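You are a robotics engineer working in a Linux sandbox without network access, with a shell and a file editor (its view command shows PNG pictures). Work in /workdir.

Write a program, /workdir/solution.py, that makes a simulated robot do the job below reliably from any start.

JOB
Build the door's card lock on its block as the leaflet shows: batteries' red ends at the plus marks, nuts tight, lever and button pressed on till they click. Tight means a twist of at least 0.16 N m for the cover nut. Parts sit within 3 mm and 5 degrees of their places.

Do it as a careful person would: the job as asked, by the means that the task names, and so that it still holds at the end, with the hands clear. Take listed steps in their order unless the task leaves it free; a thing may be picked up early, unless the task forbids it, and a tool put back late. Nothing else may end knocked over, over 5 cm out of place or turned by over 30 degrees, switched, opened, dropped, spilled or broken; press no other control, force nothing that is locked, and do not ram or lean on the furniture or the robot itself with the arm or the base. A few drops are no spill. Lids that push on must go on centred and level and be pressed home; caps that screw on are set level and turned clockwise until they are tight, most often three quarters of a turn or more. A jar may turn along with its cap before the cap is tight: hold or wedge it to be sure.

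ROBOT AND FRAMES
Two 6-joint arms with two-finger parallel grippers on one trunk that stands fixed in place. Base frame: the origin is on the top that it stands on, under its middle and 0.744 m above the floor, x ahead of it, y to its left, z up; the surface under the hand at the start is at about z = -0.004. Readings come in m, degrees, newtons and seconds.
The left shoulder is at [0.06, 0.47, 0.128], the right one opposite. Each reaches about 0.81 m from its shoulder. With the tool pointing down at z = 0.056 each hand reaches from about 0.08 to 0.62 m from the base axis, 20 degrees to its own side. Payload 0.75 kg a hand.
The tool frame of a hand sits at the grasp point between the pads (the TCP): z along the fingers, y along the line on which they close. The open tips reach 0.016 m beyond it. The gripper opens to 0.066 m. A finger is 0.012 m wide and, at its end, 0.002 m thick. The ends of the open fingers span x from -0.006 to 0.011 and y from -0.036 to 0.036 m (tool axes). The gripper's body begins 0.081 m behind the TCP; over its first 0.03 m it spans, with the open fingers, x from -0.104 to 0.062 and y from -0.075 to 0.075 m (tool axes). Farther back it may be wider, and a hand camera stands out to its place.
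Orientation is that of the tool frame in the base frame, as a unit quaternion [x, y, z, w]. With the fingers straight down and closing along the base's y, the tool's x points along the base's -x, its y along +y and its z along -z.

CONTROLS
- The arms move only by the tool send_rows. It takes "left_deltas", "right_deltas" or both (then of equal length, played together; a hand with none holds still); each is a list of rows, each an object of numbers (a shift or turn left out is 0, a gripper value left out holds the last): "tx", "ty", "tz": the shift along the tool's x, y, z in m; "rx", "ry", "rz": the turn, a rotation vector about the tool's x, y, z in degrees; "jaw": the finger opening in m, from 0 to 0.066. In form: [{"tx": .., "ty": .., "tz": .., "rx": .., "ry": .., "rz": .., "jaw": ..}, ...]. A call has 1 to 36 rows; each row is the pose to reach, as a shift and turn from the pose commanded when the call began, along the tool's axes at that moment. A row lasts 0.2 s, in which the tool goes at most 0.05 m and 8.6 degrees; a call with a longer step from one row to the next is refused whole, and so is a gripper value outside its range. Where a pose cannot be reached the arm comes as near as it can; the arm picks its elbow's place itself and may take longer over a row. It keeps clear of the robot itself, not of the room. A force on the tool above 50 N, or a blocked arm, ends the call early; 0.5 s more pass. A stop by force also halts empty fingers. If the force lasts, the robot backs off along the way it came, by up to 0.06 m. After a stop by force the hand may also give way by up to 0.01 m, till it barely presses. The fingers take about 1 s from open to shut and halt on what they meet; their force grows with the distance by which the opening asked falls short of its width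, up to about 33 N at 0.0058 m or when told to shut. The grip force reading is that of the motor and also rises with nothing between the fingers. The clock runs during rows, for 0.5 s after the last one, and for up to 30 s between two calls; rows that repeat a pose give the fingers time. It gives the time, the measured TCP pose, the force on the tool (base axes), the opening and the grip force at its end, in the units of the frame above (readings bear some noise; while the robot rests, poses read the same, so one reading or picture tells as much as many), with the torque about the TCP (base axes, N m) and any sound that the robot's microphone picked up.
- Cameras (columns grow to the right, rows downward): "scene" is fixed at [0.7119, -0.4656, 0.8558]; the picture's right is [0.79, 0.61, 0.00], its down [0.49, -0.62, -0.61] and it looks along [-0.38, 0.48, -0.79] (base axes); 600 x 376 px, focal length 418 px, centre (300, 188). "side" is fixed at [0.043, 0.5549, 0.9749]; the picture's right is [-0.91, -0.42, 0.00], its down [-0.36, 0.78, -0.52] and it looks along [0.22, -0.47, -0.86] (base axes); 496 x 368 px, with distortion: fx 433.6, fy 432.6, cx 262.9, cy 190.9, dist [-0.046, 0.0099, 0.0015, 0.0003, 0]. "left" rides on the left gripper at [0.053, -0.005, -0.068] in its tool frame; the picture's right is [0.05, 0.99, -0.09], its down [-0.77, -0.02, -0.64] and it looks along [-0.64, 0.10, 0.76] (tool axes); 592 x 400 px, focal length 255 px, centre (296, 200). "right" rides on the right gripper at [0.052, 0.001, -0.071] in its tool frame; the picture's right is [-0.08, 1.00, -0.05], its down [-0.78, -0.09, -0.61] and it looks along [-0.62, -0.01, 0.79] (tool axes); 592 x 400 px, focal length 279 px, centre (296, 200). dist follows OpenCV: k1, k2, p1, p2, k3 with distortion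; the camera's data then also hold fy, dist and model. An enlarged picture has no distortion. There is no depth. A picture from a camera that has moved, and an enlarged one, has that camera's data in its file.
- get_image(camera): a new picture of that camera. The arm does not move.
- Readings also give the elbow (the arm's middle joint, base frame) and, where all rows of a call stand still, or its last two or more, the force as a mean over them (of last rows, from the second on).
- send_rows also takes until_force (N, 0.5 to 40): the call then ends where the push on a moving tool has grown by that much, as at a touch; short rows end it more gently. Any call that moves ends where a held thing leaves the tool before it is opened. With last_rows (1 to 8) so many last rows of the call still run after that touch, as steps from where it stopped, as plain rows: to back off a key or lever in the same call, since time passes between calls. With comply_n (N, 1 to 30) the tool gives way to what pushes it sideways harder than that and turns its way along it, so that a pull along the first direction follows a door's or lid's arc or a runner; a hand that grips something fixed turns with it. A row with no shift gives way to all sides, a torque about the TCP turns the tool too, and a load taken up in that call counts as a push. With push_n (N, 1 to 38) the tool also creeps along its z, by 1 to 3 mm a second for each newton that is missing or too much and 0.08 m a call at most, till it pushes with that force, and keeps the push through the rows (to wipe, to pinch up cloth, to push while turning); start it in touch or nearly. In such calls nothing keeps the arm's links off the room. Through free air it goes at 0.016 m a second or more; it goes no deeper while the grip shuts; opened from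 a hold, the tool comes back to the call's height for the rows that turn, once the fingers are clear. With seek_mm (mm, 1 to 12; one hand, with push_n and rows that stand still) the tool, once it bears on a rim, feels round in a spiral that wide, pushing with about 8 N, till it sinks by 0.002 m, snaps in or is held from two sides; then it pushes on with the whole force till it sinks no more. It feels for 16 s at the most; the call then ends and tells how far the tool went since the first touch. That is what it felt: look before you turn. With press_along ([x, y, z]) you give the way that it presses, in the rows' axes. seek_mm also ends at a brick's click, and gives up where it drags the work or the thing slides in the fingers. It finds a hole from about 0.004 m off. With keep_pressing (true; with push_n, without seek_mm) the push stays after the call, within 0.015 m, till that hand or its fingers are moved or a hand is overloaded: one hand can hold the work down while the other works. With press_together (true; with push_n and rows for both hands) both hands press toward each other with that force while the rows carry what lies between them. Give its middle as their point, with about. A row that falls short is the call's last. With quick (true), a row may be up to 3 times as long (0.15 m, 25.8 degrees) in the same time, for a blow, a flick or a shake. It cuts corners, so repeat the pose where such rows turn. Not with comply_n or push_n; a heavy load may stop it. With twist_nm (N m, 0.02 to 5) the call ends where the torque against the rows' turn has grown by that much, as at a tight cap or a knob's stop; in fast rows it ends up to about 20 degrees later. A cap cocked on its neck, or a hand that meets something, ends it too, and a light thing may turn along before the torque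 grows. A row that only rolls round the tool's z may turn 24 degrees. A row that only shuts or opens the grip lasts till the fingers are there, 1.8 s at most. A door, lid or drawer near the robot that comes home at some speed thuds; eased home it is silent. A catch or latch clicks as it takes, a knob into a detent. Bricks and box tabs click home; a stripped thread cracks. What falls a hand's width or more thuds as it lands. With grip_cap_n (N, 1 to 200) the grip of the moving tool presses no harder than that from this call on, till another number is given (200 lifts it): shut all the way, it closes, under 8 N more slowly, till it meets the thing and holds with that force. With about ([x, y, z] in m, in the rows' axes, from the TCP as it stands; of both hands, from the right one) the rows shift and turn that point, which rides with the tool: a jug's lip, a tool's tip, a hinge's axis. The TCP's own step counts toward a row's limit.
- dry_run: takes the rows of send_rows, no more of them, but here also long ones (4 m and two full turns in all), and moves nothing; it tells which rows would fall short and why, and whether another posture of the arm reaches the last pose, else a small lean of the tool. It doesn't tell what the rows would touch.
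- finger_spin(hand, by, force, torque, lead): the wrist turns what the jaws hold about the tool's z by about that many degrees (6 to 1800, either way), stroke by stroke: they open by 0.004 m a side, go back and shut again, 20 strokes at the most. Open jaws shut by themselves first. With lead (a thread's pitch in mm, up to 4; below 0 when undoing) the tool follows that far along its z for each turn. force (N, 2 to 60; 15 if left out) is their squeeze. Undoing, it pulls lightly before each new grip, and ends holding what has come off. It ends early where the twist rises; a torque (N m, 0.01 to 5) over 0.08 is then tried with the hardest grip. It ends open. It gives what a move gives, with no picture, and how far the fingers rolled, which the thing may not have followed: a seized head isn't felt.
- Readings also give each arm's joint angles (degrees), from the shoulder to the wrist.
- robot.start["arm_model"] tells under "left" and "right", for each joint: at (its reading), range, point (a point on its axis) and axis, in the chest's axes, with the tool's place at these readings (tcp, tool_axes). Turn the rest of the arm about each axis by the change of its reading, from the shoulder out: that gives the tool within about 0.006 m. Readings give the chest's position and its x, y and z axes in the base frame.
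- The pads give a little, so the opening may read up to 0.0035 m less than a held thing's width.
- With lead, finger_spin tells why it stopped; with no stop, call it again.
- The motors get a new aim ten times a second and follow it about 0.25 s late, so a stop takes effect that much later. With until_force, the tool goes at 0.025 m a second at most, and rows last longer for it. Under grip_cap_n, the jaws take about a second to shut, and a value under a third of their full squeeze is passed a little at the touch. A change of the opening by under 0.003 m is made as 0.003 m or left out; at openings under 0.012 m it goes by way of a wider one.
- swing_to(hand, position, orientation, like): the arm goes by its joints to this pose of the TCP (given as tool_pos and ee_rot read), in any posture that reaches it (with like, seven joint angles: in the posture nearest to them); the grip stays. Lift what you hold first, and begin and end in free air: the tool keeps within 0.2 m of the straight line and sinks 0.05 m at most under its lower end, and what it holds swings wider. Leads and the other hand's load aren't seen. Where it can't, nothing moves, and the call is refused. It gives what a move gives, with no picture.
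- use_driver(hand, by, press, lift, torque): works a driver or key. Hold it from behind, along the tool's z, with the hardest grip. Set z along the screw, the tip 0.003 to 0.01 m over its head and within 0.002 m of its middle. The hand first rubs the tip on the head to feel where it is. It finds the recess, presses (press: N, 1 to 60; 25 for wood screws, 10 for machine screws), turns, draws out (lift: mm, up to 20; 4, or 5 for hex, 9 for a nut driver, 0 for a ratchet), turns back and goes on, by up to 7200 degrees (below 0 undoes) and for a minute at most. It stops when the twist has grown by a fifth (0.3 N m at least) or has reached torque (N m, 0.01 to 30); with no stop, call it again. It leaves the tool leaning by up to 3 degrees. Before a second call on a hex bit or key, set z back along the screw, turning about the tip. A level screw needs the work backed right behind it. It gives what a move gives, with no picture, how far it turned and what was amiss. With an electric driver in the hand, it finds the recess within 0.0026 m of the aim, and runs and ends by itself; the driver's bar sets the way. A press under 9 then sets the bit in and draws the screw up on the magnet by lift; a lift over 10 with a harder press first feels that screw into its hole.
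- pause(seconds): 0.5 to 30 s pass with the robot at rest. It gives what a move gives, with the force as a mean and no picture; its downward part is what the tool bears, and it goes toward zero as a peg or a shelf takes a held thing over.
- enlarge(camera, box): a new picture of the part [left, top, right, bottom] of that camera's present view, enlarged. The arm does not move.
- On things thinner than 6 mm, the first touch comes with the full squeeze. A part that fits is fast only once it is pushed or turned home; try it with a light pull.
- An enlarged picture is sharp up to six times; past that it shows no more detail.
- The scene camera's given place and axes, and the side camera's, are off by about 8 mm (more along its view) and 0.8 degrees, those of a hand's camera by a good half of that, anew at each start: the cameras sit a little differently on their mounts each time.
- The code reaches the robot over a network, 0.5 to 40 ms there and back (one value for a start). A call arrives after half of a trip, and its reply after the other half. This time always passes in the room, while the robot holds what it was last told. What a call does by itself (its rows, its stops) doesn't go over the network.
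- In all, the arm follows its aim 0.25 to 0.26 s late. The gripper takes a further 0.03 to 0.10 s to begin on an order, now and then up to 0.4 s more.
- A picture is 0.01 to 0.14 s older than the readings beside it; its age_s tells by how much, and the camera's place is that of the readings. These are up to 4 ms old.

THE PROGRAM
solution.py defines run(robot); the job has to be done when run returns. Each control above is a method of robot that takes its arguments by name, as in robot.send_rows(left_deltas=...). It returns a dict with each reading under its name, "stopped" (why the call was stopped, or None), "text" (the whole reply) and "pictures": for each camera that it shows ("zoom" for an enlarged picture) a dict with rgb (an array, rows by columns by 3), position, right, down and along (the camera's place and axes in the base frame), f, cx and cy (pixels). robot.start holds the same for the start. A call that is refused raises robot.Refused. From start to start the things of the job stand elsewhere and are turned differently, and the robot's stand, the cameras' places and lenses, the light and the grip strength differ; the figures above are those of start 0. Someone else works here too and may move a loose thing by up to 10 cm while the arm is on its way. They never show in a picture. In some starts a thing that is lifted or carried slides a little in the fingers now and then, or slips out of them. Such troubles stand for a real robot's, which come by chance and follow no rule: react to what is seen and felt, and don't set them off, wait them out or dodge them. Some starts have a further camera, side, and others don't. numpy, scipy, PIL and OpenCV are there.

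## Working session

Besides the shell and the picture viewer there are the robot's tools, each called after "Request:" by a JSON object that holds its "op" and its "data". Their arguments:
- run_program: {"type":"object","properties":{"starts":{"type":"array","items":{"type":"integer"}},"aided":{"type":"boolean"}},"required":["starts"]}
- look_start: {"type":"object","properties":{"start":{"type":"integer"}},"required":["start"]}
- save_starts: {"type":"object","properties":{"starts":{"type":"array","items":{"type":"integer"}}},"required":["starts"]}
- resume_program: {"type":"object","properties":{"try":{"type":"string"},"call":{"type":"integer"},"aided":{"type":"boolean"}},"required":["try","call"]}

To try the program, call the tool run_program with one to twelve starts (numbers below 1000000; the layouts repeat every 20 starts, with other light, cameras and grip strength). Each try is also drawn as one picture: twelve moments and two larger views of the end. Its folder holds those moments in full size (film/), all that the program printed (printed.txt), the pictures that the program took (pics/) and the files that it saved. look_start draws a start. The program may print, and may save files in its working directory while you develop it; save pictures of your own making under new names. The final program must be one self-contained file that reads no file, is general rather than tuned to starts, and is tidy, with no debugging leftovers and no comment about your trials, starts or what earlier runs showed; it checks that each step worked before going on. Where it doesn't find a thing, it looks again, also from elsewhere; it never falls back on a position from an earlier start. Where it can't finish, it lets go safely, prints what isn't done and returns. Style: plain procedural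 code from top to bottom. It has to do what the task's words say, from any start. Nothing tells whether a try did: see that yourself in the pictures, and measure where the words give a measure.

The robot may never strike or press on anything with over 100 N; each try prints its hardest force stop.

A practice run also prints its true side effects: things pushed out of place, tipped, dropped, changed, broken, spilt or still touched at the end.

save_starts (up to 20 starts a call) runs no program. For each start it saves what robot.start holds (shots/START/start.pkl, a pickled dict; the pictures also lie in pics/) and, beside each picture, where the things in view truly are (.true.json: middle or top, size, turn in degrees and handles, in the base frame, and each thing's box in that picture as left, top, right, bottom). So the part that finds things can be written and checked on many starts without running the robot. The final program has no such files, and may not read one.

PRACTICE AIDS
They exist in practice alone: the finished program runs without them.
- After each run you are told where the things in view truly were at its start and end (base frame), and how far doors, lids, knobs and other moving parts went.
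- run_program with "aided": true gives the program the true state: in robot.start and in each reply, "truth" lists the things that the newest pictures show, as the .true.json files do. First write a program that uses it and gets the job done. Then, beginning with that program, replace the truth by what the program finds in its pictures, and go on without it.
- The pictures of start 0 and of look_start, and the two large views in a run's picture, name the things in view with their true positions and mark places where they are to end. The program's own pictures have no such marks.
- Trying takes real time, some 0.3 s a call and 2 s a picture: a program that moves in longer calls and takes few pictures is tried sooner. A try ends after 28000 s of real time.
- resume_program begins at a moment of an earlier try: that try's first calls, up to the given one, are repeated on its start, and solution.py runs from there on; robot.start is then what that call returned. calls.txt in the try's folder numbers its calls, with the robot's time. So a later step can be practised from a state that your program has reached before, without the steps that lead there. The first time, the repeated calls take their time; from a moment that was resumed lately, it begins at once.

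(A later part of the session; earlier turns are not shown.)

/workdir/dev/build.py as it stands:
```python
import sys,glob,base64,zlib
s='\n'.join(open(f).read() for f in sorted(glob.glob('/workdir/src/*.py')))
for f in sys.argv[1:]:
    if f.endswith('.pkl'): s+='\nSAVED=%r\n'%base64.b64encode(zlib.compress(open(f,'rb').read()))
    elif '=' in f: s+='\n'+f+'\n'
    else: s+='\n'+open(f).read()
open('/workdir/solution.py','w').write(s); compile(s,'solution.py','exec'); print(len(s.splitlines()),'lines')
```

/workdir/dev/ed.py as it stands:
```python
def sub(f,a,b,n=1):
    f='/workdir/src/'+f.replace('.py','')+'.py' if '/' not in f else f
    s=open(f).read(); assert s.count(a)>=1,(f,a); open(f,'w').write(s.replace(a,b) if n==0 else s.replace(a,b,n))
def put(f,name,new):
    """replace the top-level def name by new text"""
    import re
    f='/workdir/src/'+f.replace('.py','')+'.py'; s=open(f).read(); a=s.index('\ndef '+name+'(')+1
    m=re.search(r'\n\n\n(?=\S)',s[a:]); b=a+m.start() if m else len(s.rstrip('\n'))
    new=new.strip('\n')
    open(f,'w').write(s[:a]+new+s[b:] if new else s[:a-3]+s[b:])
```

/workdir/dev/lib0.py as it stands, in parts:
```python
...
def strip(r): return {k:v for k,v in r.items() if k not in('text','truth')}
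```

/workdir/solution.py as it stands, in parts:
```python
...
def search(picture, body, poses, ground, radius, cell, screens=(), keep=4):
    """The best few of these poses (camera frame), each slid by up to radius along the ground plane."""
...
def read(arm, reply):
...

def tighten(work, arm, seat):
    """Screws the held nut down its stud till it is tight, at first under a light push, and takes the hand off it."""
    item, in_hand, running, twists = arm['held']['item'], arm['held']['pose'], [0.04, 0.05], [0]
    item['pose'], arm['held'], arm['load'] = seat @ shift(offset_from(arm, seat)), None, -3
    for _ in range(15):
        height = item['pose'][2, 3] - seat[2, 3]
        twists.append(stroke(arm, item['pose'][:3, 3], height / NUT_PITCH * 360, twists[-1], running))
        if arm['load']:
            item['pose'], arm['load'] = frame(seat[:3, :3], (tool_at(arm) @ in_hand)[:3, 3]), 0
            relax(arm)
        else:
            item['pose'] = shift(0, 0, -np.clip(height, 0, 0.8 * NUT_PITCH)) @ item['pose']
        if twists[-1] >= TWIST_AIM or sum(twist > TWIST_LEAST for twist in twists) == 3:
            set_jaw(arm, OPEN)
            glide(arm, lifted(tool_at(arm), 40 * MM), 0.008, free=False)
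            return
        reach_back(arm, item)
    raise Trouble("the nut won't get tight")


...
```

```bash
cd /workdir && python3 dev/build.py && cat > dev/un.py <<'EOF'
import ast,re,collections
s=open('/workdir/solution.py').read(); t=ast.parse(s)
loads=collections.Counter(n.id for n in ast.walk(t) if isinstance(n,ast.Name) and isinstance(n.ctx,ast.Load))
for n in t.body:
    names=[]
    if isinstance(n,(ast.FunctionDef,ast.ClassDef)): names=[n.name]
    elif isinstance(n,ast.Assign): names=[x.id for a in n.targets for x in ast.walk(a) if isinstance(x,ast.Name)]
    elif isinstance(n,(ast.Import,ast.ImportFrom)): names=[(a.asname or a.name) for a in n.names]
    for x in names:
        if not loads[x] and x!='run': print('unused',x)
for f in ast.walk(t):
    if isinstance(f,ast.FunctionDef):
        L={n.id for n in ast.walk(f) if isinstance(n,ast.Name) and isinstance(n.ctx,ast.Load)}
        S={n.id for n in ast.walk(f) if isinstance(n,ast.Name) and isinstance(n.ctx,ast.Store)}|{a.arg for a in f.args.args}
        if S-L-{'_'}: print('unused local',f.name,S-L-{'_'})
for i,l in enumerate(s.splitlines(),1):
    if len(l)>140: print('long',i)
    if re.search(r'truth|open\(|pickle|imwrite|debug|start \d|run \d|TODO',l): print('suspect',i,l.strip()[:100])
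print([l.strip() for l in s.splitlines() if 'print(' in l])
EOF
python3 dev/un.py; head -40 solution.py; cp -r src src_tidy2
```

```text
2311 lines
unused local tighten {'work'}
["print(f'Once more: {trouble}.')", "print('The lock is built.')", 'print(f"Stopped because {trouble}.  Not fitted: {\', \'.join(step[\'kind\'] for step in to_do)}.")']
"""Builds the card lock on its block, step by step as the leaflet shows."""
import contextlib
import functools
import itertools
import re

import cv2
import numpy as np
from scipy.optimize import least_squares, linprog
from scipy.spatial import cKDTree
from scipy.spatial.transform import Rotation

MM = 0.001
EX, EY, EZ = np.eye(3)


# ---------------------------------------------------------------- geometry

def unit(v):
    return v / np.maximum(np.linalg.norm(v, axis=-1, keepdims=True), 1e-12)


def turn(axis, degrees):
    """The pose that turns by so many degrees about an axis through the origin."""
    T = np.eye(4)
    T[:3, :3] = cv2.Rodrigues(unit(np.asarray(axis, float)) * np.radians(degrees))[0]
    return T


def shift(x, y=None, z=None):
    T = np.eye(4)
    T[:3, 3] = x if y is None else (x, y, z)
    return T


def frame(rotation, position):
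    T = np.eye(4)
    T[:3, :3], T[:3, 3] = rotation, position
    return T
```

```bash
cd /workdir && cat > /tmp/e.py <<'EOF'
exec(open('/workdir/dev/ed.py').read())
sub('i_work','def tighten(work, arm, seat):','def tighten(arm, seat):')
sub('i_work','        tighten(work, arm, seat)','        tighten(arm, seat)')
EOF
python3 /tmp/e.py; grep -n "tighten" src/*.py dev/hooks.py dev/x[467].py; python3 dev/build.py && python3 dev/un.py && rm -rf src_tidy2 && cp -r src src_tidy2 && cp solution.py dev/solution_tidy2.py
```

```text
src/i_work.py:374:def tighten(arm, seat):
src/i_work.py:468:        tighten(arm, seat)
2311 lines
["print(f'Once more: {trouble}.')", "print('The lock is built.')", 'print(f"Stopped because {trouble}.  Not fitted: {\', \'.join(step[\'kind\'] for step in to_do)}.")']
```

Request:
{"op": "run_program", "data": {"starts": [204,205,206,207,208,209,210,211,212,213,214,215]}}

```text
start 204: the program ran to its end; ended at 1536 s after 913 calls; force stops 0; side effects: none; picture: runs/060_start204/film.png
truly, at the start (base frame, m): square spindle middle [0.466, 0.234, 0.043], turned -15.0 degrees; spring cassette middle [0.436, 0.4, 0.01], turned 122.0 degrees; clutch wheel middle [0.393, 0.27, 0.015], turned 34.0 degrees; bolt bush middle [0.364, -0.316, 0.016], turned -170.0 degrees; lock motor middle [0.205, 0.12, 0.02], turned -166.0 degrees; reader circuit middle [0.293, 0.372, 0.018], turned -52.0 degrees; battery holder middle [0.241, -0.355, 0.017], turned -127.0 degrees; lock battery middle [0.25, -0.288, 0.016], turned 154.0 degrees; lock battery middle [0.542, -0.245, 0.016], turned 174.0 degrees; lock battery middle [0.262, -0.238, 0.016], turned 36.0 degrees; lock cover middle [0.285, -0.016, 0.03], turned 93.0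 degrees; cover nut middle [0.372, -0.365, 0.018], turned -133.0 degrees; cover nut middle [0.458, 0.307, 0.018], turned 153.0 degrees; bolt button middle [0.407, -0.425, 0.01], turned 6.0 degrees; lock lever middle [0.268, 0.24, 0.022], turned 75.0 degrees; lock block middle [0.43, -0.008, 0.052], turned -87.0 degrees
truly, at the end (base frame, m): square spindle middle [0.427, 0.047, 0.069], turned 3.0 degrees; spring cassette middle [0.427, 0.048, 0.061], turned 3.0 degrees; clutch wheel middle [0.427, 0.047, 0.073], turned 91.0 degrees; bolt bush middle [0.425, 0.094, 0.062], turned -149.0 degrees; lock motor middle [0.429, 0.004, 0.066], turned 93.0 degrees; reader circuit middle [0.432, -0.032, 0.064], turned -87.0 degrees; battery holder middle [0.434, -0.095, 0.063], turned -87.0 degrees; lock battery middle [0.453, -0.094, 0.065], turned -87.0 degrees; lock battery middle [0.435, -0.094, 0.065], turned 93.0 degrees; lock battery middle [0.416, -0.096, 0.065], turned -87.0 degrees; lock cover middle [0.43, -0.007, 0.074], turned -87.0 degrees; cover nut middle [0.437, -0.144, 0.093], turned -85.0 degrees; cover nut middle [0.423, 0.128, 0.093], turned 45.0 degrees; bolt button middle [0.425, 0.094, 0.096], turned -95.0 degrees; lock lever middle [0.388, 0.045, 0.103], turned -87.0 degrees
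The lock is built.

start 205: the program ran to its end; ended at 1459 s after 1019 calls; force stops 0; side effects: none; picture: runs/060_start205/film.png
truly, at the start (base frame, m): square spindle middle [0.447, 0.348, 0.038], turned 7.0 degrees; spring cassette middle [0.399, 0.474, 0.01], turned -90.0 degrees; clutch wheel middle [0.35, 0.352, 0.01], turned -31.0 degrees; bolt bush middle [0.294, -0.179, 0.01], turned -94.0 degrees; lock motor middle [0.442, 0.389, 0.014], turned -136.0 degrees; reader circuit middle [0.204, 0.482, 0.012], turned 58.0 degrees; battery holder middle [0.243, -0.258, 0.011], turned -41.0 degrees; lock battery middle [0.216, -0.096, 0.01], turned 104.0 degrees; lock battery middle [0.225, -0.182, 0.01], turned 94.0 degrees; lock battery middle [0.475, -0.147, 0.01], turned 132.0 degrees; lock cover middle [0.232, 0.127, 0.025], turned 89.0 degrees; cover nut middle [0.475, 0.441, 0.012], turned 114.0 degrees; cover nut middle [0.267, -0.103, 0.012], turned 96.0 degrees; bolt button middle [0.314, -0.25, 0.015], turned -128.0 degrees; lock lever middle [0.185, 0.359, 0.013], turned -54.0 degrees; lock block middle [0.393, 0.109, 0.046], turned -91.0 degrees
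truly, at the end (base frame, m): square spindle middle [0.393, 0.164, 0.064], turned -93.0 degrees; spring cassette middle [0.393, 0.164, 0.056], turned 86.0 degrees; clutch wheel middle [0.393, 0.164, 0.068], turned 87.0 degrees; bolt bush middle [0.395, 0.211, 0.056], turned -114.0 degrees; lock motor middle [0.392, 0.121, 0.06], turned 89.0 degrees; reader circuit middle [0.391, 0.085, 0.058], turned -93.0 degrees; battery holder middle [0.389, 0.021, 0.057], turned -92.0 degrees; lock battery middle [0.371, 0.021, 0.06], turned -93.0 degrees; lock battery middle [0.407, 0.021, 0.059], turned -93.0 degrees; lock battery middle [0.389, 0.022, 0.06], turned 88.0 degrees; lock cover middle [0.391, 0.11, 0.069], turned -92.0 degrees; cover nut middle [0.396, 0.245, 0.087], turned 61.0 degrees; cover nut middle [0.388, -0.027, 0.087], turned -72.0 degrees; bolt button middle [0.395, 0.211, 0.09], turned 77.0 degrees; lock lever middle [0.354, 0.165, 0.097], turned -91.0 degrees; lock block middle [0.392, 0.109, 0.046], turned -92.0 degrees
The lock is built.

start 206: the simulator could not run this start; take another

start 207: the program ran to its end; ended at 1469 s after 842 calls; force stops 0; side effects: none; picture: runs/060_start207/film.png
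truly, at the start (base frame, m): square spindle middle [0.408, 0.261, 0.041], turned -76.0 degrees; spring cassette middle [0.396, 0.409, 0.013], turned -23.0 degrees; clutch wheel middle [0.348, 0.243, 0.013], turned 64.0 degrees; bolt bush middle [0.475, 0.368, 0.013], turned 82.0 degrees; lock motor middle [0.291, 0.207, 0.017], turned 172.0 degrees; reader circuit middle [0.237, 0.415, 0.014], turned 10.0 degrees; battery holder middle [0.333, -0.389, 0.011], turned 66.0 degrees; lock battery middle [0.166, -0.17, 0.014], turned -45.0 degrees; lock battery middle [0.22, -0.177, 0.014], turned -65.0 degrees; lock battery middle [0.092, -0.053, 0.003], turned -93.0 degrees; lock cover middle [0.25, 0.02, 0.028], turned 93.0 degrees; cover nut middle [0.291, -0.155, 0.015], turned -120.0 degrees; cover nut middle [0.187, -0.339, 0.015], turned 10.0 degrees; bolt button middle [0.359, -0.31, 0.018], turned -30.0 degrees; lock lever middle [0.17, 0.271, 0.023], turned 169.0 degrees; lock block middle [0.382, 0.02, 0.049], turned -90.0 degrees
truly, at the end (base frame, m): square spindle middle [0.382, 0.075, 0.067], turned -91.0 degrees; spring cassette middle [0.381, 0.075, 0.059], turned 0.0 degrees; clutch wheel middle [0.381, 0.074, 0.071], turned 179.0 degrees; bolt bush middle [0.382, 0.122, 0.059], turned -7.0 degrees; lock motor middle [0.382, 0.032, 0.063], turned -90.0 degrees; reader circuit middle [0.382, -0.004, 0.061], turned -90.0 degrees; battery holder middle [0.382, -0.067, 0.06], turned -89.0 degrees; lock battery middle [0.383, -0.067, 0.063], turned 91.0 degrees; lock battery middle [0.4, -0.067, 0.063], turned -90.0 degrees; lock battery middle [0.364, -0.067, 0.063], turned -89.0 degrees; lock cover middle [0.381, 0.02, 0.072], turned -90.0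 degrees; cover nut middle [0.381, 0.156, 0.09], turned -143.0 degrees; cover nut middle [0.382, -0.116, 0.09], turned 81.0 degrees; bolt button middle [0.381, 0.122, 0.093], turned 89.0 degrees; lock lever middle [0.342, 0.075, 0.1], turned -90.0 degrees; lock block middle [0.382, 0.02, 0.049], turned -90.0 degrees
Once more: the cover slipped out of the fingers.
The lock is built.

start 208: the program ran to its end; ended at 1386 s after 781 calls; force stops 0; side effects: none; picture: runs/060_start208/film.png
truly, at the start (base frame, m): square spindle middle [0.452, 0.278, 0.038], turned -93.0 degrees; spring cassette middle [0.496, 0.417, 0.01], turned -135.0 degrees; clutch wheel middle [0.276, 0.306, 0.01], turned 127.0 degrees; bolt bush middle [0.182, 0.243, 0.01], turned -139.0 degrees; lock motor middle [0.177, 0.183, 0.014], turned -111.0 degrees; reader circuit middle [0.408, 0.379, 0.012], turned -123.0 degrees; battery holder middle [0.393, -0.294, 0.011], turned -117.0 degrees; lock battery middle [0.474, -0.269, 0.011], turned -104.0 degrees; lock battery middle [0.206, -0.153, 0.011], turned 49.0 degrees; lock battery middle [0.403, -0.2, 0.011], turned -68.0 degrees; lock cover middle [0.26, 0.036, 0.025], turned 86.0 degrees; cover nut middle [0.296, -0.219, 0.012], turned -41.0 degrees; cover nut middle [0.299, -0.279, 0.012], turned 153.0 degrees; bolt button middle [0.309, -0.371, 0.004], turned 34.0 degrees; lock lever middle [0.229, 0.313, 0.022], turned 177.0 degrees; lock block middle [0.391, 0.041, 0.046], turned -93.0 degrees
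truly, at the end (base frame, m): square spindle middle [0.393, 0.096, 0.064], turned 177.0 degrees; spring cassette middle [0.393, 0.096, 0.056], turned 87.0 degrees; bolt bush middle [0.395, 0.143, 0.056], turned 125.0 degrees; lock motor middle [0.392, 0.052, 0.06], turned -93.0 degrees; reader circuit middle [0.39, 0.016, 0.058], turned -93.0 degrees; battery holder middle [0.387, -0.045, 0.057], turned -93.0 degrees; lock battery middle [0.405, -0.046, 0.06], turned -93.0 degrees; lock battery middle [0.369, -0.044, 0.06], turned -93.0 degrees; lock battery middle [0.387, -0.045, 0.06], turned 87.0 degrees; lock cover middle [0.391, 0.041, 0.069], turned -93.0 degrees; cover nut middle [0.397, 0.177, 0.087], turned -117.0 degrees; cover nut middle [0.384, -0.095, 0.087], turned 48.0 degrees; bolt button middle [0.395, 0.143, 0.091], turned -58.0 degrees; lock lever middle [0.354, 0.098, 0.097], turned -93.0 degrees; door lock work board middle [0.331, 0.044, 0.009], turned -93.0 degrees; lock block middle [0.39, 0.041, 0.046], turned -93.0 degrees
The lock is built.

start 209: the program ran to its end; ended at 1897 s after 1301 calls; force stops 0; side effects: none; picture: runs/060_start209/film.png
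truly, at the start (base frame, m): square spindle middle [0.467, 0.308, 0.041], turned 20.0 degrees; spring cassette middle [0.418, 0.448, 0.013], turned -69.0 degrees; clutch wheel middle [0.42, 0.322, 0.013], turned 23.0 degrees; bolt bush middle [0.302, -0.198, 0.014], turned 135.0 degrees; lock motor middle [0.322, 0.277, 0.018], turned -156.0 degrees; reader circuit middle [0.301, 0.367, 0.016], turned 110.0 degrees; battery holder middle [0.414, -0.24, 0.015], turned 3.0 degrees; lock battery middle [0.51, -0.086, 0.014], turned 96.0 degrees; lock battery middle [0.614, -0.199, 0.003], turned -85.0 degrees; lock battery middle [0.36, -0.137, 0.014], turned 151.0 degrees; lock cover middle [0.254, -0.062, 0.028], turned 84.0 degrees; cover nut middle [0.323, 0.451, 0.016], turned 77.0 degrees; cover nut middle [0.322, -0.234, 0.016], turned -130.0 degrees; bolt button middle [0.365, -0.313, 0.019], turned 125.0 degrees; lock lever middle [0.244, 0.179, 0.02], turned 94.0 degrees; lock block middle [0.424, 0.067, 0.05], turned -88.0 degrees
truly, at the end (base frame, m): square spindle middle [0.421, 0.123, 0.067], turned -88.0 degrees; spring cassette middle [0.421, 0.123, 0.059], turned -88.0 degrees; clutch wheel middle [0.421, 0.122, 0.071], turned -178.0 degrees; bolt bush middle [0.419, 0.17, 0.06], turned 46.0 degrees; lock motor middle [0.422, 0.079, 0.064], turned -88.0 degrees; reader circuit middle [0.423, 0.044, 0.062], turned -87.0 degrees; battery holder middle [0.425, -0.02, 0.061], turned -88.0 degrees; lock battery middle [0.407, -0.02, 0.063], turned -88.0 degrees; lock battery middle [0.425, -0.019, 0.063], turned 92.0 degrees; lock battery middle [0.443, -0.019, 0.063], turned -88.0 degrees; lock cover middle [0.423, 0.067, 0.072], turned -88.0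 degrees; cover nut middle [0.418, 0.204, 0.091], turned 0.0 degrees; cover nut middle [0.426, -0.068, 0.091], turned 137.0 degrees; bolt button middle [0.419, 0.17, 0.094], turned 36.0 degrees; lock lever middle [0.381, 0.123, 0.101], turned -90.0 degrees; door lock work board middle [0.364, 0.065, 0.013], turned -88.0 degrees
Once more: the wheel is not where it was.
Once more: the holder slipped out of the fingers.
Once more: the cover slipped out of the fingers.
Once more: a pose is out of reach.
The lock is built.

start 210: the program ran to its end; ended at 1426 s after 825 calls; force stops 0; side effects: none; picture: runs/060_start210/film.png
truly, at the start (base frame, m): square spindle middle [0.473, 0.269, 0.044], turned 165.0 degrees; spring cassette middle [0.485, 0.414, 0.016], turned -139.0 degrees; clutch wheel middle [0.369, 0.249, 0.016], turned -95.0 degrees; bolt bush middle [0.184, 0.269, 0.005], turned -51.0 degrees; lock motor middle [0.297, 0.278, 0.02], turned -139.0 degrees; reader circuit middle [0.383, 0.426, 0.015], turned -147.0 degrees; battery holder middle [0.48, -0.377, 0.014], turned 57.0 degrees; lock battery middle [0.288, -0.271, 0.017], turned -128.0 degrees; lock battery middle [0.506, -0.218, 0.017], turned 22.0 degrees; lock battery middle [0.419, -0.24, 0.017], turned -39.0 degrees; lock cover middle [0.304, 0.045, 0.031], turned -77.0 degrees; cover nut middle [0.355, -0.176, 0.018], turned -74.0 degrees; cover nut middle [0.31, -0.328, 0.018], turned -51.0 degrees; bolt button middle [0.36, -0.312, 0.021], turned -105.0 degrees; lock lever middle [0.243, 0.301, 0.028], turned -178.0 degrees; lock block middle [0.433, 0.027, 0.052], turned -88.0 degrees
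truly, at the end (base frame, m): square spindle middle [0.431, 0.081, 0.07], turned 2.0 degrees; spring cassette middle [0.43, 0.082, 0.062], turned -88.0 degrees; clutch wheel middle [0.43, 0.081, 0.074], turned 3.0 degrees; lock motor middle [0.433, 0.038, 0.066], turned -87.0 degrees; reader circuit middle [0.434, 0.003, 0.064], turned -88.0 degrees; battery holder middle [0.437, -0.061, 0.063], turned -88.0 degrees; lock battery middle [0.455, -0.06, 0.066], turned -88.0 degrees; lock battery middle [0.418, -0.062, 0.066], turned -88.0 degrees; lock battery middle [0.437, -0.06, 0.066], turned 92.0 degrees; lock cover middle [0.432, 0.027, 0.075], turned -88.0 degrees; cover nut middle [0.427, 0.163, 0.093], turned 15.0 degrees; cover nut middle [0.438, -0.109, 0.093], turned 121.0 degrees; bolt button middle [0.428, 0.129, 0.097], turned 168.0 degrees; lock lever middle [0.391, 0.08, 0.103], turned -88.0 degrees
The lock is built.

start 211: the program ran to its end; ended at 1435 s after 796 calls; force stops 0; side effects: none; picture: runs/060_start211/film.png
truly, at the start (base frame, m): square spindle middle [0.488, 0.298, 0.039], turned 14.0 degrees; spring cassette middle [0.539, 0.332, 0.011], turned 100.0 degrees; clutch wheel middle [0.421, 0.44, 0.011], turned 124.0 degrees; bolt bush middle [0.541, 0.406, 0.012], turned 62.0 degrees; lock motor middle [0.301, 0.315, 0.016], turned 85.0 degrees; reader circuit middle [0.48, 0.431, 0.014], turned -128.0 degrees; battery holder middle [0.401, -0.358, 0.007], turned 15.0 degrees; lock battery middle [0.504, -0.225, 0.012], turned 55.0 degrees; lock battery middle [0.403, -0.182, 0.012], turned -94.0 degrees; lock battery middle [0.34, -0.139, 0.012], turned 13.0 degrees; lock cover middle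 [0.261, 0.106, 0.026], turned -96.0 degrees; cover nut middle [0.256, -0.143, 0.014], turned 22.0 degrees; cover nut middle [0.314, -0.294, 0.014], turned -2.0 degrees; bolt button middle [0.36, -0.235, 0.017], turned -46.0 degrees; lock lever middle [0.224, 0.313, 0.009], turned 125.0 degrees; lock block middle [0.421, 0.063, 0.048], turned -94.0 degrees
truly, at the end (base frame, m): square spindle middle [0.425, 0.118, 0.065], turned -94.0 degrees; spring cassette middle [0.425, 0.118, 0.057], turned 176.0 degrees; clutch wheel middle [0.426, 0.117, 0.069], turned 83.0 degrees; bolt bush middle [0.428, 0.165, 0.058], turned -35.0 degrees; lock motor middle [0.422, 0.075, 0.062], turned 86.0 degrees; reader circuit middle [0.42, 0.038, 0.06], turned -94.0 degrees; battery holder middle [0.415, -0.024, 0.059], turned -94.0 degrees; lock battery middle [0.432, -0.026, 0.061], turned -94.0 degrees; lock battery middle [0.415, -0.024, 0.061], turned 87.0 degrees; lock battery middle [0.397, -0.022, 0.061], turned -94.0 degrees; lock cover middle [0.421, 0.062, 0.07], turned -94.0 degrees; cover nut middle [0.431, 0.198, 0.089], turned -42.0 degrees; cover nut middle [0.411, -0.073, 0.089], turned 170.0 degrees; bolt button middle [0.429, 0.164, 0.092], turned -143.0 degrees; lock lever middle [0.386, 0.12, 0.098], turned -94.0 degrees; door lock work board middle [0.362, 0.067, 0.011], turned -94.0 degrees
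Once more: the lever slipped out of the fingers.
The lock is built.

start 212: the program ran to its end; ended at 1380 s after 934 calls; force stops 0; side effects: none; picture: runs/060_start212/film.png
truly, at the start (base frame, m): square spindle middle [0.374, 0.203, 0.039], turned -44.0 degrees; spring cassette middle [0.405, 0.326, 0.011], turned -124.0 degrees; clutch wheel middle [0.334, 0.25, 0.011], turned -116.0 degrees; bolt bush middle [0.221, -0.388, 0.011], turned -90.0 degrees; lock motor middle [0.286, 0.219, 0.015], turned -114.0 degrees; reader circuit middle [0.251, 0.346, 0.009], turned 118.0 degrees; battery holder middle [0.47, -0.353, 0.012], turned -50.0 degrees; lock battery middle [0.473, -0.244, 0.012], turned 98.0 degrees; lock battery middle [0.161, -0.211, 0.012], turned -59.0 degrees; lock battery middle [0.148, -0.093, 0.012], turned -51.0 degrees; lock cover middle [0.228, -0.067, 0.026], turned 87.0 degrees; cover nut middle [0.251, -0.28, 0.013], turned 85.0 degrees; cover nut middle [0.189, 0.308, 0.013], turned -93.0 degrees; bolt button middle [0.33, -0.472, 0.005], turned -120.0 degrees; lock lever middle [0.161, 0.175, 0.017], turned -156.0 degrees; lock block middle [0.363, -0.053, 0.047], turned -86.0 degrees
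truly, at the end (base frame, m): square spindle middle [0.359, 0.002, 0.065], turned -177.0 degrees; spring cassette middle [0.359, 0.002, 0.057], turned 93.0 degrees; clutch wheel middle [0.359, 0.002, 0.069], turned 2.0 degrees; bolt bush middle [0.356, 0.049, 0.057], turned 21.0 degrees; lock motor middle [0.362, -0.041, 0.061], turned 94.0 degrees; reader circuit middle [0.363, -0.077, 0.059], turned -86.0 degrees; battery holder middle [0.368, -0.139, 0.058], turned -86.0 degrees; lock battery middle [0.386, -0.139, 0.061], turned -86.0 degrees; lock battery middle [0.368, -0.139, 0.061], turned 94.0 degrees; lock battery middle [0.35, -0.14, 0.061], turned -86.0 degrees; lock cover middle [0.363, -0.052, 0.07], turned -86.0 degrees; cover nut middle [0.371, -0.189, 0.088], turned 162.0 degrees; cover nut middle [0.353, 0.083, 0.088], turned -175.0 degrees; bolt button middle [0.355, 0.049, 0.092], turned -88.0 degrees; lock lever middle [0.319, -0.001, 0.098], turned -86.0 degrees; lock block middle [0.362, -0.053, 0.047], turned -86.0 degrees
Once more: the holder is not where it was.
The lock is built.

start 213: the program ran to its end; ended at 1423 s after 878 calls; force stops 0; side effects: none; picture: runs/060_start213/film.png
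truly, at the start (base frame, m): square spindle middle [0.501, 0.265, 0.043], turned -169.0 degrees; spring cassette middle [0.273, 0.42, 0.015], turned 1.0 degrees; clutch wheel middle [0.453, 0.289, 0.015], turned 86.0 degrees; bolt bush middle [0.483, 0.404, 0.016], turned -114.0 degrees; lock motor middle [0.547, 0.274, 0.02], turned 100.0 degrees; reader circuit middle [0.348, 0.428, 0.018], turned 21.0 degrees; battery holder middle [0.432, -0.335, 0.017], turned -163.0 degrees; lock battery middle [0.334, -0.215, 0.016], turned -173.0 degrees; lock battery middle [0.193, -0.134, 0.016], turned 170.0 degrees; lock battery middle [0.241, -0.183, 0.016], turned 85.0 degrees; lock cover middle [0.23, 0.044, 0.03], turned -100.0 degrees; cover nut middle [0.254, -0.241, 0.018], turned -90.0 degrees; cover nut middle [0.285, -0.275, 0.018], turned -106.0 degrees; bolt button middle [0.337, -0.32, 0.021], turned 169.0 degrees; lock lever middle [0.262, 0.331, 0.022], turned 96.0 degrees; lock block middle [0.424, 0.032, 0.052], turned -97.0 degrees
truly, at the end (base frame, m): square spindle middle [0.429, 0.086, 0.069], turned -7.0 degrees; spring cassette middle [0.429, 0.086, 0.061], turned 174.0 degrees; clutch wheel middle [0.429, 0.086, 0.073], turned 81.0 degrees; bolt bush middle [0.435, 0.134, 0.062], turned 146.0 degrees; lock motor middle [0.425, 0.043, 0.066], turned -97.0 degrees; reader circuit middle [0.42, 0.009, 0.064], turned -97.0 degrees; battery holder middle [0.414, -0.054, 0.063], turned -97.0 degrees; lock battery middle [0.431, -0.055, 0.065], turned -96.0 degrees; lock battery middle [0.396, -0.051, 0.065], turned -97.0 degrees; lock battery middle [0.414, -0.054, 0.065], turned 83.0 degrees; lock cover middle [0.423, 0.031, 0.074], turned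 -97.0 degrees; cover nut middle [0.439, 0.167, 0.093], turned -82.0 degrees; cover nut middle [0.407, -0.103, 0.093], turned 0.0 degrees; bolt button middle [0.435, 0.133, 0.096], turned 73.0 degrees; lock lever middle [0.391, 0.092, 0.103], turned -97.0 degrees; door lock work board middle [0.364, 0.039, 0.015], turned -97.0 degrees
Once more: the nut is not where it was.
The lock is built.

start 214: the program ran to its end; ended at 1550 s after 1156 calls; force stops 0; side effects: none; picture: runs/060_start214/film.png
truly, at the start (base frame, m): square spindle middle [0.425, 0.211, 0.043], turned 152.0 degrees; spring cassette middle [0.23, 0.324, 0.015], turned 159.0 degrees; clutch wheel middle [0.426, 0.275, 0.015], turned 61.0 degrees; bolt bush middle [0.468, 0.299, 0.016], turned -50.0 degrees; lock motor middle [0.328, 0.148, 0.02], turned 110.0 degrees; reader circuit middle [0.398, 0.325, 0.018], turned -97.0 degrees; battery holder middle [0.454, -0.479, 0.006], turned -13.0 degrees; lock battery middle [0.524, -0.315, 0.015], turned 174.0 degrees; lock battery middle [0.222, -0.305, 0.016], turned 92.0 degrees; lock battery middle [0.183, -0.166, 0.016], turned -66.0 degrees; lock cover middle [0.245, -0.045, 0.03], turned -89.0 degrees; cover nut middle [0.271, -0.342, 0.018], turned 93.0 degrees; cover nut middle [0.354, -0.423, 0.018], turned -81.0 degrees; bolt button middle [0.378, -0.469, 0.01], turned -155.0 degrees; lock lever middle [0.188, 0.157, 0.019], turned -75.0 degrees; lock block middle [0.397, -0.053, 0.052], turned -86.0 degrees
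truly, at the end (base frame, m): square spindle middle [0.395, 0.002, 0.069], turned -176.0 degrees; spring cassette middle [0.395, 0.002, 0.061], turned -176.0 degrees; clutch wheel middle [0.394, 0.001, 0.073], turned -86.0 degrees; bolt bush middle [0.391, 0.048, 0.062], turned -17.0 degrees; lock motor middle [0.396, -0.041, 0.066], turned 94.0 degrees; reader circuit middle [0.399, -0.077, 0.064], turned -86.0 degrees; battery holder middle [0.403, -0.141, 0.063], turned -87.0 degrees; lock battery middle [0.421, -0.14, 0.065], turned -86.0 degrees; lock battery middle [0.403, -0.141, 0.065], turned 94.0 degrees; lock battery middle [0.385, -0.142, 0.065], turned -85.0 degrees; lock cover middle [0.399, -0.052, 0.074], turned -87.0 degrees; cover nut middle [0.389, 0.083, 0.093], turned 80.0 degrees; cover nut middle [0.406, -0.189, 0.093], turned 68.0 degrees; bolt button middle [0.391, 0.049, 0.096], turned 25.0 degrees; lock lever middle [0.355, -0.001, 0.103], turned -86.0 degrees; lock block middle [0.398, -0.053, 0.052], turned -86.0 degrees
Once more: the holder is not where it was.
Once more: the button slipped out of the fingers.
The lock is built.

start 215: the program ran to its end; ended at 1445 s after 856 calls; force stops 0; side effects: none; picture: runs/060_start215/film.png
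truly, at the start (base frame, m): square spindle middle [0.425, 0.21, 0.038], turned -91.0 degrees; spring cassette middle [0.396, 0.268, 0.01], turned 136.0 degrees; clutch wheel middle [0.3, 0.091, 0.01], turned 67.0 degrees; bolt bush middle [0.292, 0.322, 0.01], turned -175.0 degrees; lock motor middle [0.221, 0.138, 0.014], turned 175.0 degrees; reader circuit middle [0.416, 0.345, 0.012], turned 177.0 degrees; battery holder middle [0.335, -0.453, 0.007], turned -41.0 degrees; lock battery middle [0.47, -0.273, 0.011], turned -85.0 degrees; lock battery middle [0.42, -0.278, 0.011], turned -85.0 degrees; lock battery middle [0.508, -0.223, 0.011], turned 86.0 degrees; lock cover middle [0.239, -0.079, 0.025], turned 85.0 degrees; cover nut middle [0.29, -0.282, 0.012], turned 130.0 degrees; cover nut middle [0.253, -0.415, 0.012], turned 67.0 degrees; bolt button middle [0.324, -0.339, 0.015], turned 28.0 degrees; lock lever middle [0.168, 0.24, 0.022], turned 164.0 degrees; lock block middle [0.398, -0.034, 0.046], turned -85.0 degrees
truly, at the end (base frame, m): square spindle middle [0.393, 0.021, 0.064], turned -175.0 degrees; spring cassette middle [0.393, 0.021, 0.056], turned -85.0 degrees; clutch wheel middle [0.393, 0.021, 0.068], turned 3.0 degrees; bolt bush middle [0.389, 0.067, 0.056], turned -111.0 degrees; lock motor middle [0.398, -0.022, 0.06], turned -85.0 degrees; reader circuit middle [0.401, -0.058, 0.058], turned -84.0 degrees; battery holder middle [0.406, -0.121, 0.057], turned -85.0 degrees; lock battery middle [0.406, -0.121, 0.06], turned 95.0 degrees; lock battery middle [0.424, -0.119, 0.06], turned -85.0 degrees; lock battery middle [0.388, -0.123, 0.06], turned -85.0 degrees; lock cover middle [0.398, -0.034, 0.069], turned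 -85.0 degrees; cover nut middle [0.386, 0.102, 0.087], turned 26.0 degrees; cover nut middle [0.411, -0.169, 0.087], turned 99.0 degrees; bolt button middle [0.389, 0.068, 0.091], turned 152.0 degrees; lock lever middle [0.354, 0.017, 0.097], turned -85.0 degrees; door lock work board middle [0.339, -0.039, 0.009], turned -85.0 degrees
The lock is built.
```

```bash
cd /workdir && wc -l solution.py && cmp solution.py dev/solution_tidy2.py && echo same && python3 dev/un.py; ls; ls -d */ | head -30; ls tries 2>/dev/null | tail -15
```

```text
2311 solution.py
same
["print(f'Once more: {trouble}.')", "print('The lock is built.')", 'print(f"Stopped because {trouble}.  Not fitted: {\', \'.join(step[\'kind\'] for step in to_do)}.")']
data
dev
log.txt
mc
pics
runs
shots
solution.py
src
src_ctx10
src_ctx11
src_ctx12
src_ctx13
src_ctx14a
src_ctx14b
src_ctx15a
src_ctx4
src_ctx6
src_ctx8
src_ctx9
src_tidy1
src_tidy2
start0
v
data/
dev/
mc/
pics/
runs/
shots/
src/
src_ctx10/
src_ctx11/
src_ctx12/
src_ctx13/
src_ctx14a/
src_ctx14b/
src_ctx15a/
src_ctx4/
src_ctx6/
src_ctx8/
src_ctx9/
src_tidy1/
src_tidy2/
start0/
v/
```

```bash
cd /workdir && grep -n -E "open\(|pickle|np\.load|imread|truth|os\.|start [0-9]|run [0-9]|TODO|debug" solution.py | head -20; grep -n "print(" solution.py
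```

```text
2286:            print(f'Once more: {trouble}.')
2305:        print('The lock is built.')
2307:        print(f"Stopped because {trouble}.  Not fitted: {', '.join(step['kind'] for step in to_do)}.")
```

```bash
cd /workdir && ls runs | tail -15; ls runs/$(ls runs | tail -1) | head -30
```

```text
059_start200
059_start201
059_start202
059_start203
060_start204
060_start205
060_start207
060_start208
060_start209
060_start210
060_start211
060_start212
060_start213
060_start214
060_start215
calls.txt
film
film.png
pics
printed.txt
solution.py
```

```bash
cd /workdir && sed -n 1,80p solution.py; echo ...; sed -n 2180,2311p solution.py
```

```text
"""Builds the card lock on its block, step by step as the leaflet shows."""
import contextlib
import functools
import itertools
import re

import cv2
import numpy as np
from scipy.optimize import least_squares, linprog
from scipy.spatial import cKDTree
from scipy.spatial.transform import Rotation

MM = 0.001
EX, EY, EZ = np.eye(3)


# ---------------------------------------------------------------- geometry

def unit(v):
    return v / np.maximum(np.linalg.norm(v, axis=-1, keepdims=True), 1e-12)


def turn(axis, degrees):
    """The pose that turns by so many degrees about an axis through the origin."""
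    T = np.eye(4)
    T[:3, :3] = cv2.Rodrigues(unit(np.asarray(axis, float)) * np.radians(degrees))[0]
    return T


def shift(x, y=None, z=None):
    T = np.eye(4)
    T[:3, 3] = x if y is None else (x, y, z)
    return T


def frame(rotation, position):
    T = np.eye(4)
    T[:3, :3], T[:3, 3] = rotation, position
    return T


def inverse(T):
    return frame(T[:3, :3].T, -T[:3, :3].T @ T[:3, 3])


def carry(T, points):
    return np.asarray(points) @ T[:3, :3].T + T[:3, 3]


def nudge(T, step):
    """T shifted by step[:3] and turned about its own origin by step[3:] (radians), both in the outer frame."""
    return frame(cv2.Rodrigues(np.asarray(step[3:], float))[0] @ T[:3, :3], T[:3, 3] + step[:3])


def gap(A, B):
    """The step that nudges pose A to pose B."""
    return np.r_[B[:3, 3] - A[:3, 3], Rotation.from_matrix(B[:3, :3] @ A[:3, :3].T).as_rotvec()]


def close_to(A, B, distance, degrees):
    return np.linalg.norm(B[:3, 3] - A[:3, 3]) < distance and np.linalg.norm(gap(A, B)[3:]) < np.radians(degrees)


def angle(a, b):
    return np.degrees(np.arccos(np.clip(unit(a) @ unit(b), -1, 1)))


def heading(v):
    return np.degrees(np.arctan2(v[1], v[0]))


def wrap(degrees, period=360):
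    return (degrees + period / 2) % period - period / 2


def lean(a, b):
    """The smallest turn that takes direction a to direction b."""
    axis = np.cross(a, b)
    return turn(axis if np.linalg.norm(axis) > 1e-9 else np.cross(a, [0.6, 0.8, 0.01]), angle(a, b))

...
        arm, seat = bring(work, item, goal)
        tighten(arm, seat)
    elif lost and sits(step, goal['pose'], item['pose']):
        arm, seat = nearer_arm(work, item), nearest_turn(item['kind'], goal['pose'], item['pose'])
        look_from_elsewhere(work, arm, middle_of(item['kind'], seat))
        arm['clicked'] = False
    else:
        arm, seat = bring(work, item, goal)
        let_go(arm, max(goal['hover'], 40 * MM))
    seat = inverse(work['block']) @ seat
    check_seated(work, arm, item, step, seat)
    if 'top' not in PARTS[step['kind']] or step.get('clicks') and arm['clicked']:
        return
    for most in (36, 41, 46, 46):
        arm, home = tamp(work, item, most)
        check_seated(work, arm, item, step, seat)
        if home:
            return
    raise Trouble(f"the {item['kind']} won't go home")


def clear_hand(work, arm):
    """After trouble, stands what the hand still holds on a free spot, unless it is caught, and takes the hand up."""
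    held = arm['held']
    if held:
        set_jaw(arm, 0)
    start = tool_at(arm)
    if held and arm['opening'] > 4 * MM and (start @ held['pose'])[2, 3] > held['item']['pose'][2, 3] + 6 * MM:
        rise(arm, 45 * MM)
        if not held_down(arm):
            rise(arm, 25 * MM)
            with contextlib.suppress(Trouble):
                measure_held(arm, held_picture(arm))
        for spot in () if held_down(arm) else free_spots(work, held['item']) + [held['item']['pose']]:
            stop = {'pose': spot, 'hover': 30 * MM}
            if seat_for_held(work, arm, stop) is not None:
                return put_down(work, arm, stop)
        glide(arm, start, 0.005, free=False)
    if held:
        lose(held['item'], tool_at(arm) @ held['pose'])
        arm['held'], arm['load'], work['fallen'] = None, 0, held['item']['kind']
    if tool_at(arm)[2, 3] < work['block'][2, 3] + 0.09:
        set_jaw(arm, arm['opening'] + (10 * MM if arm['jaw'] < arm['opening'] - 2 * MM else 0))
        rise(arm, 45 * MM)


# ---------------------------------------------------------------- getting to know the arms and the block

def study_block(work, arm):
    """Looks at the block from several sides, to find it and the errors in this arm's readings."""
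    side, count = arm['side'], 0
    for x, yaw, tilt, bank, far in ((60, -10, -10, 0, 0.29), (60, -70, -20, 0, 0.26), (100, -120, -5, 10, 0.24), (80, -30, -30, -15, 0.24),
                                    (90, 30, 0, -15, 0.24), (70, -40, 0, -20, 0.21), (110, 150, 25, 0, 0.22), (110, -170, 20, 15, 0.22)):
        q = joints_for(arm, view_pose(arm, carry(work['block'], (-side * x * MM, 0, 0)), yaw * side, tilt, bank * side, far))
        if joint_room(q) < 0:
            continue
        follow(arm, sweep(arm, arm['q'], q))
        known = bool(work['views'])
        seen, share = find_block(arm, snap(arm), work['block'], 0.04 if known else 0.13, range(-8, 9, 2) if known else range(-21, 22, 3))
        if share > 0.42:
            if not known:
                pose = camera_at(arm) @ seen
                work['block'] = shift(pose[:3, 3]) @ turn(EZ, heading(pose[:3, 0]))
            work['views'].append((arm, arm['q'], seen))
            calibrate_arms(work)
            count += 1
    if count < 2:
        raise Trouble('the block was not found')


def get_ready(work):
    """Finds each hand camera's true place, the errors of the arms and the block."""
    for arm in work['arms'].values():
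        follow(arm, sweep(arm, arm['q'], joints_for(arm, parking_pose(arm))))
        find_mount(arm)
    for arm in work['arms'].values():
        study_block(work, arm)
        work['board'] = work['block']
        park(work, arm)


# ---------------------------------------------------------------- the job

ATTEMPTS = 8


def clear_hands(work):
    for arm in work['arms'].values():
        for _ in range(3):
            with contextlib.suppress(Trouble):
                clear_hand(work, arm)
                break


def see_through(work, step):
    """Does a step, beginning it afresh after each trouble, and then rather with another hold.

    After a second trouble the part may lie anyhow, as after a fall."""
    work['fallen'] = None
    for attempts_left in range(ATTEMPTS, 0, -1):
        work['holds'] = []
        try:
            return do_step(work, step)
        except Trouble as trouble:
            if attempts_left == 1:
                raise
            print(f'Once more: {trouble}.')
            work['failed holds'] += work['holds'][-1:]
            if attempts_left < ATTEMPTS:
                work['fallen'] = step['kind']
            clear_hands(work)


def run(robot):
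    about = shift(0.4, 0.03, 0.052) @ turn(EZ, -90)
    work = {'arms': {name: new_arm(robot, name) for name in ('left', 'right')}, 'block': about, 'board': about,
            'views': [], 'holds': [], 'failed holds': [], 'fallen': None,
            'items': [{'kind': step['kind'], 'pose': None, 'step': None, 'lost at': []} for step in STEPS]}
    to_do = list(STEPS)
    try:
        get_ready(work)
        find_parts(work)
        while to_do:
            see_through(work, to_do[0])
            to_do.pop(0)
        print('The lock is built.')
    except Trouble as trouble:
        print(f"Stopped because {trouble}.  Not fitted: {', '.join(step['kind'] for step in to_do)}.")
        clear_hands(work)
    for arm in work['arms'].values():
        with contextlib.suppress(Trouble):
            park(work, arm)
```

View /workdir/runs/060_start209/film.png

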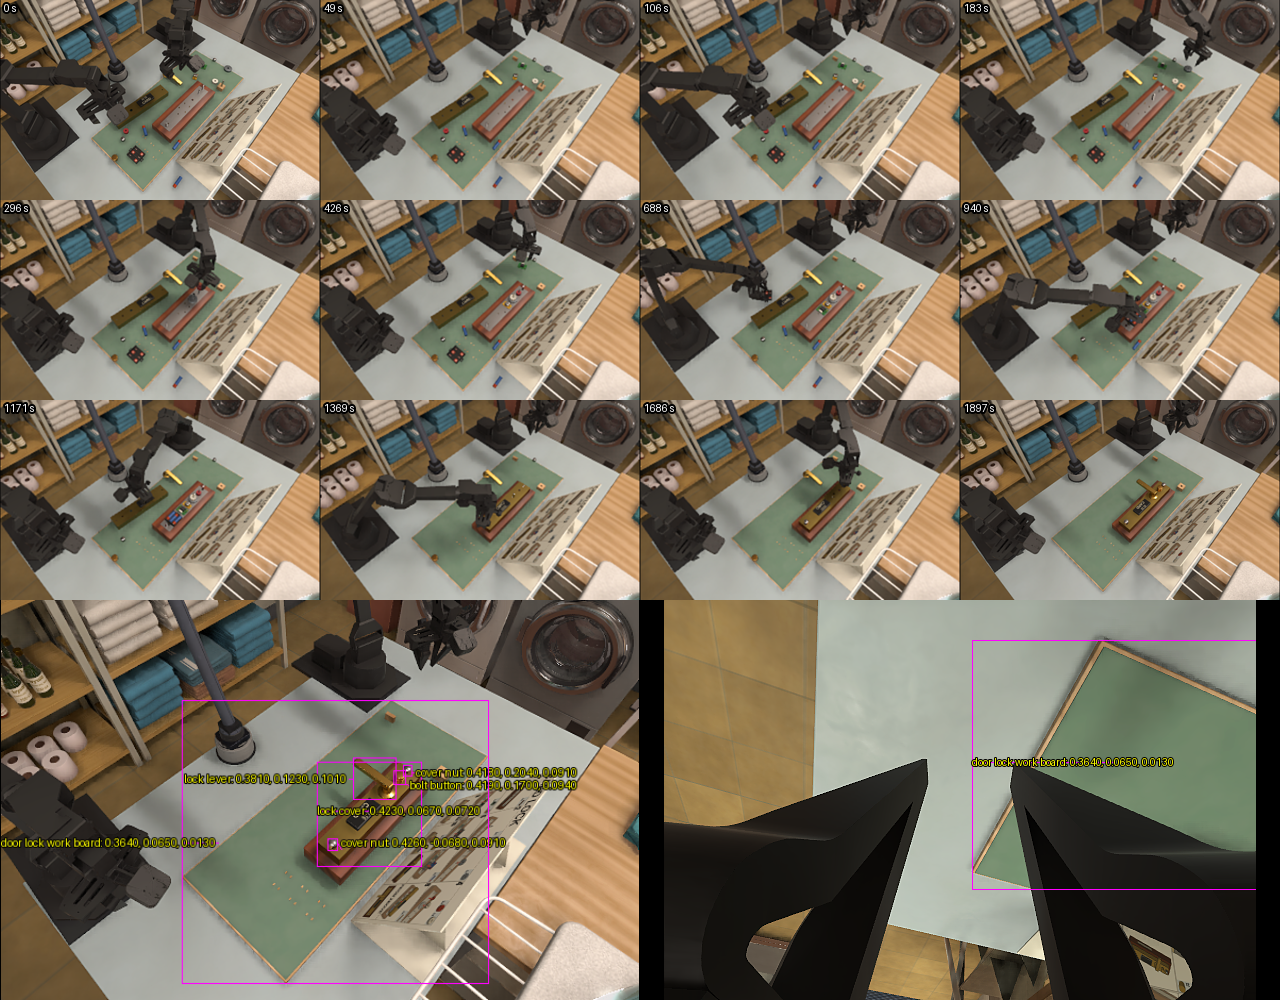

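```bash
cd /workdir && for d in runs/060_*; do echo "$d: $(cmp -s $d/solution.py solution.py && echo same) | $(tr '\n' '|' < $d/printed.txt)"; done
```

```text
runs/060_start204: same | The lock is built.|
runs/060_start205: same | The lock is built.|
runs/060_start207: same | Once more: the cover slipped out of the fingers.|The lock is built.|
runs/060_start208: same | The lock is built.|
runs/060_start209: same | Once more: the wheel is not where it was.|Once more: the holder slipped out of the fingers.|Once more: the cover slipped out of the fingers.|Once more: a pose is out of reach.|The lock is built.|
runs/060_start210: same | The lock is built.|
runs/060_start211: same | Once more: the lever slipped out of the fingers.|The lock is built.|
runs/060_start212: same | Once more: the holder is not where it was.|The lock is built.|
runs/060_start213: same | Once more: the nut is not where it was.|The lock is built.|
runs/060_start214: same | Once more: the holder is not where it was.|Once more: the button slipped out of the fingers.|The lock is built.|
runs/060_start215: same | The lock is built.|
```

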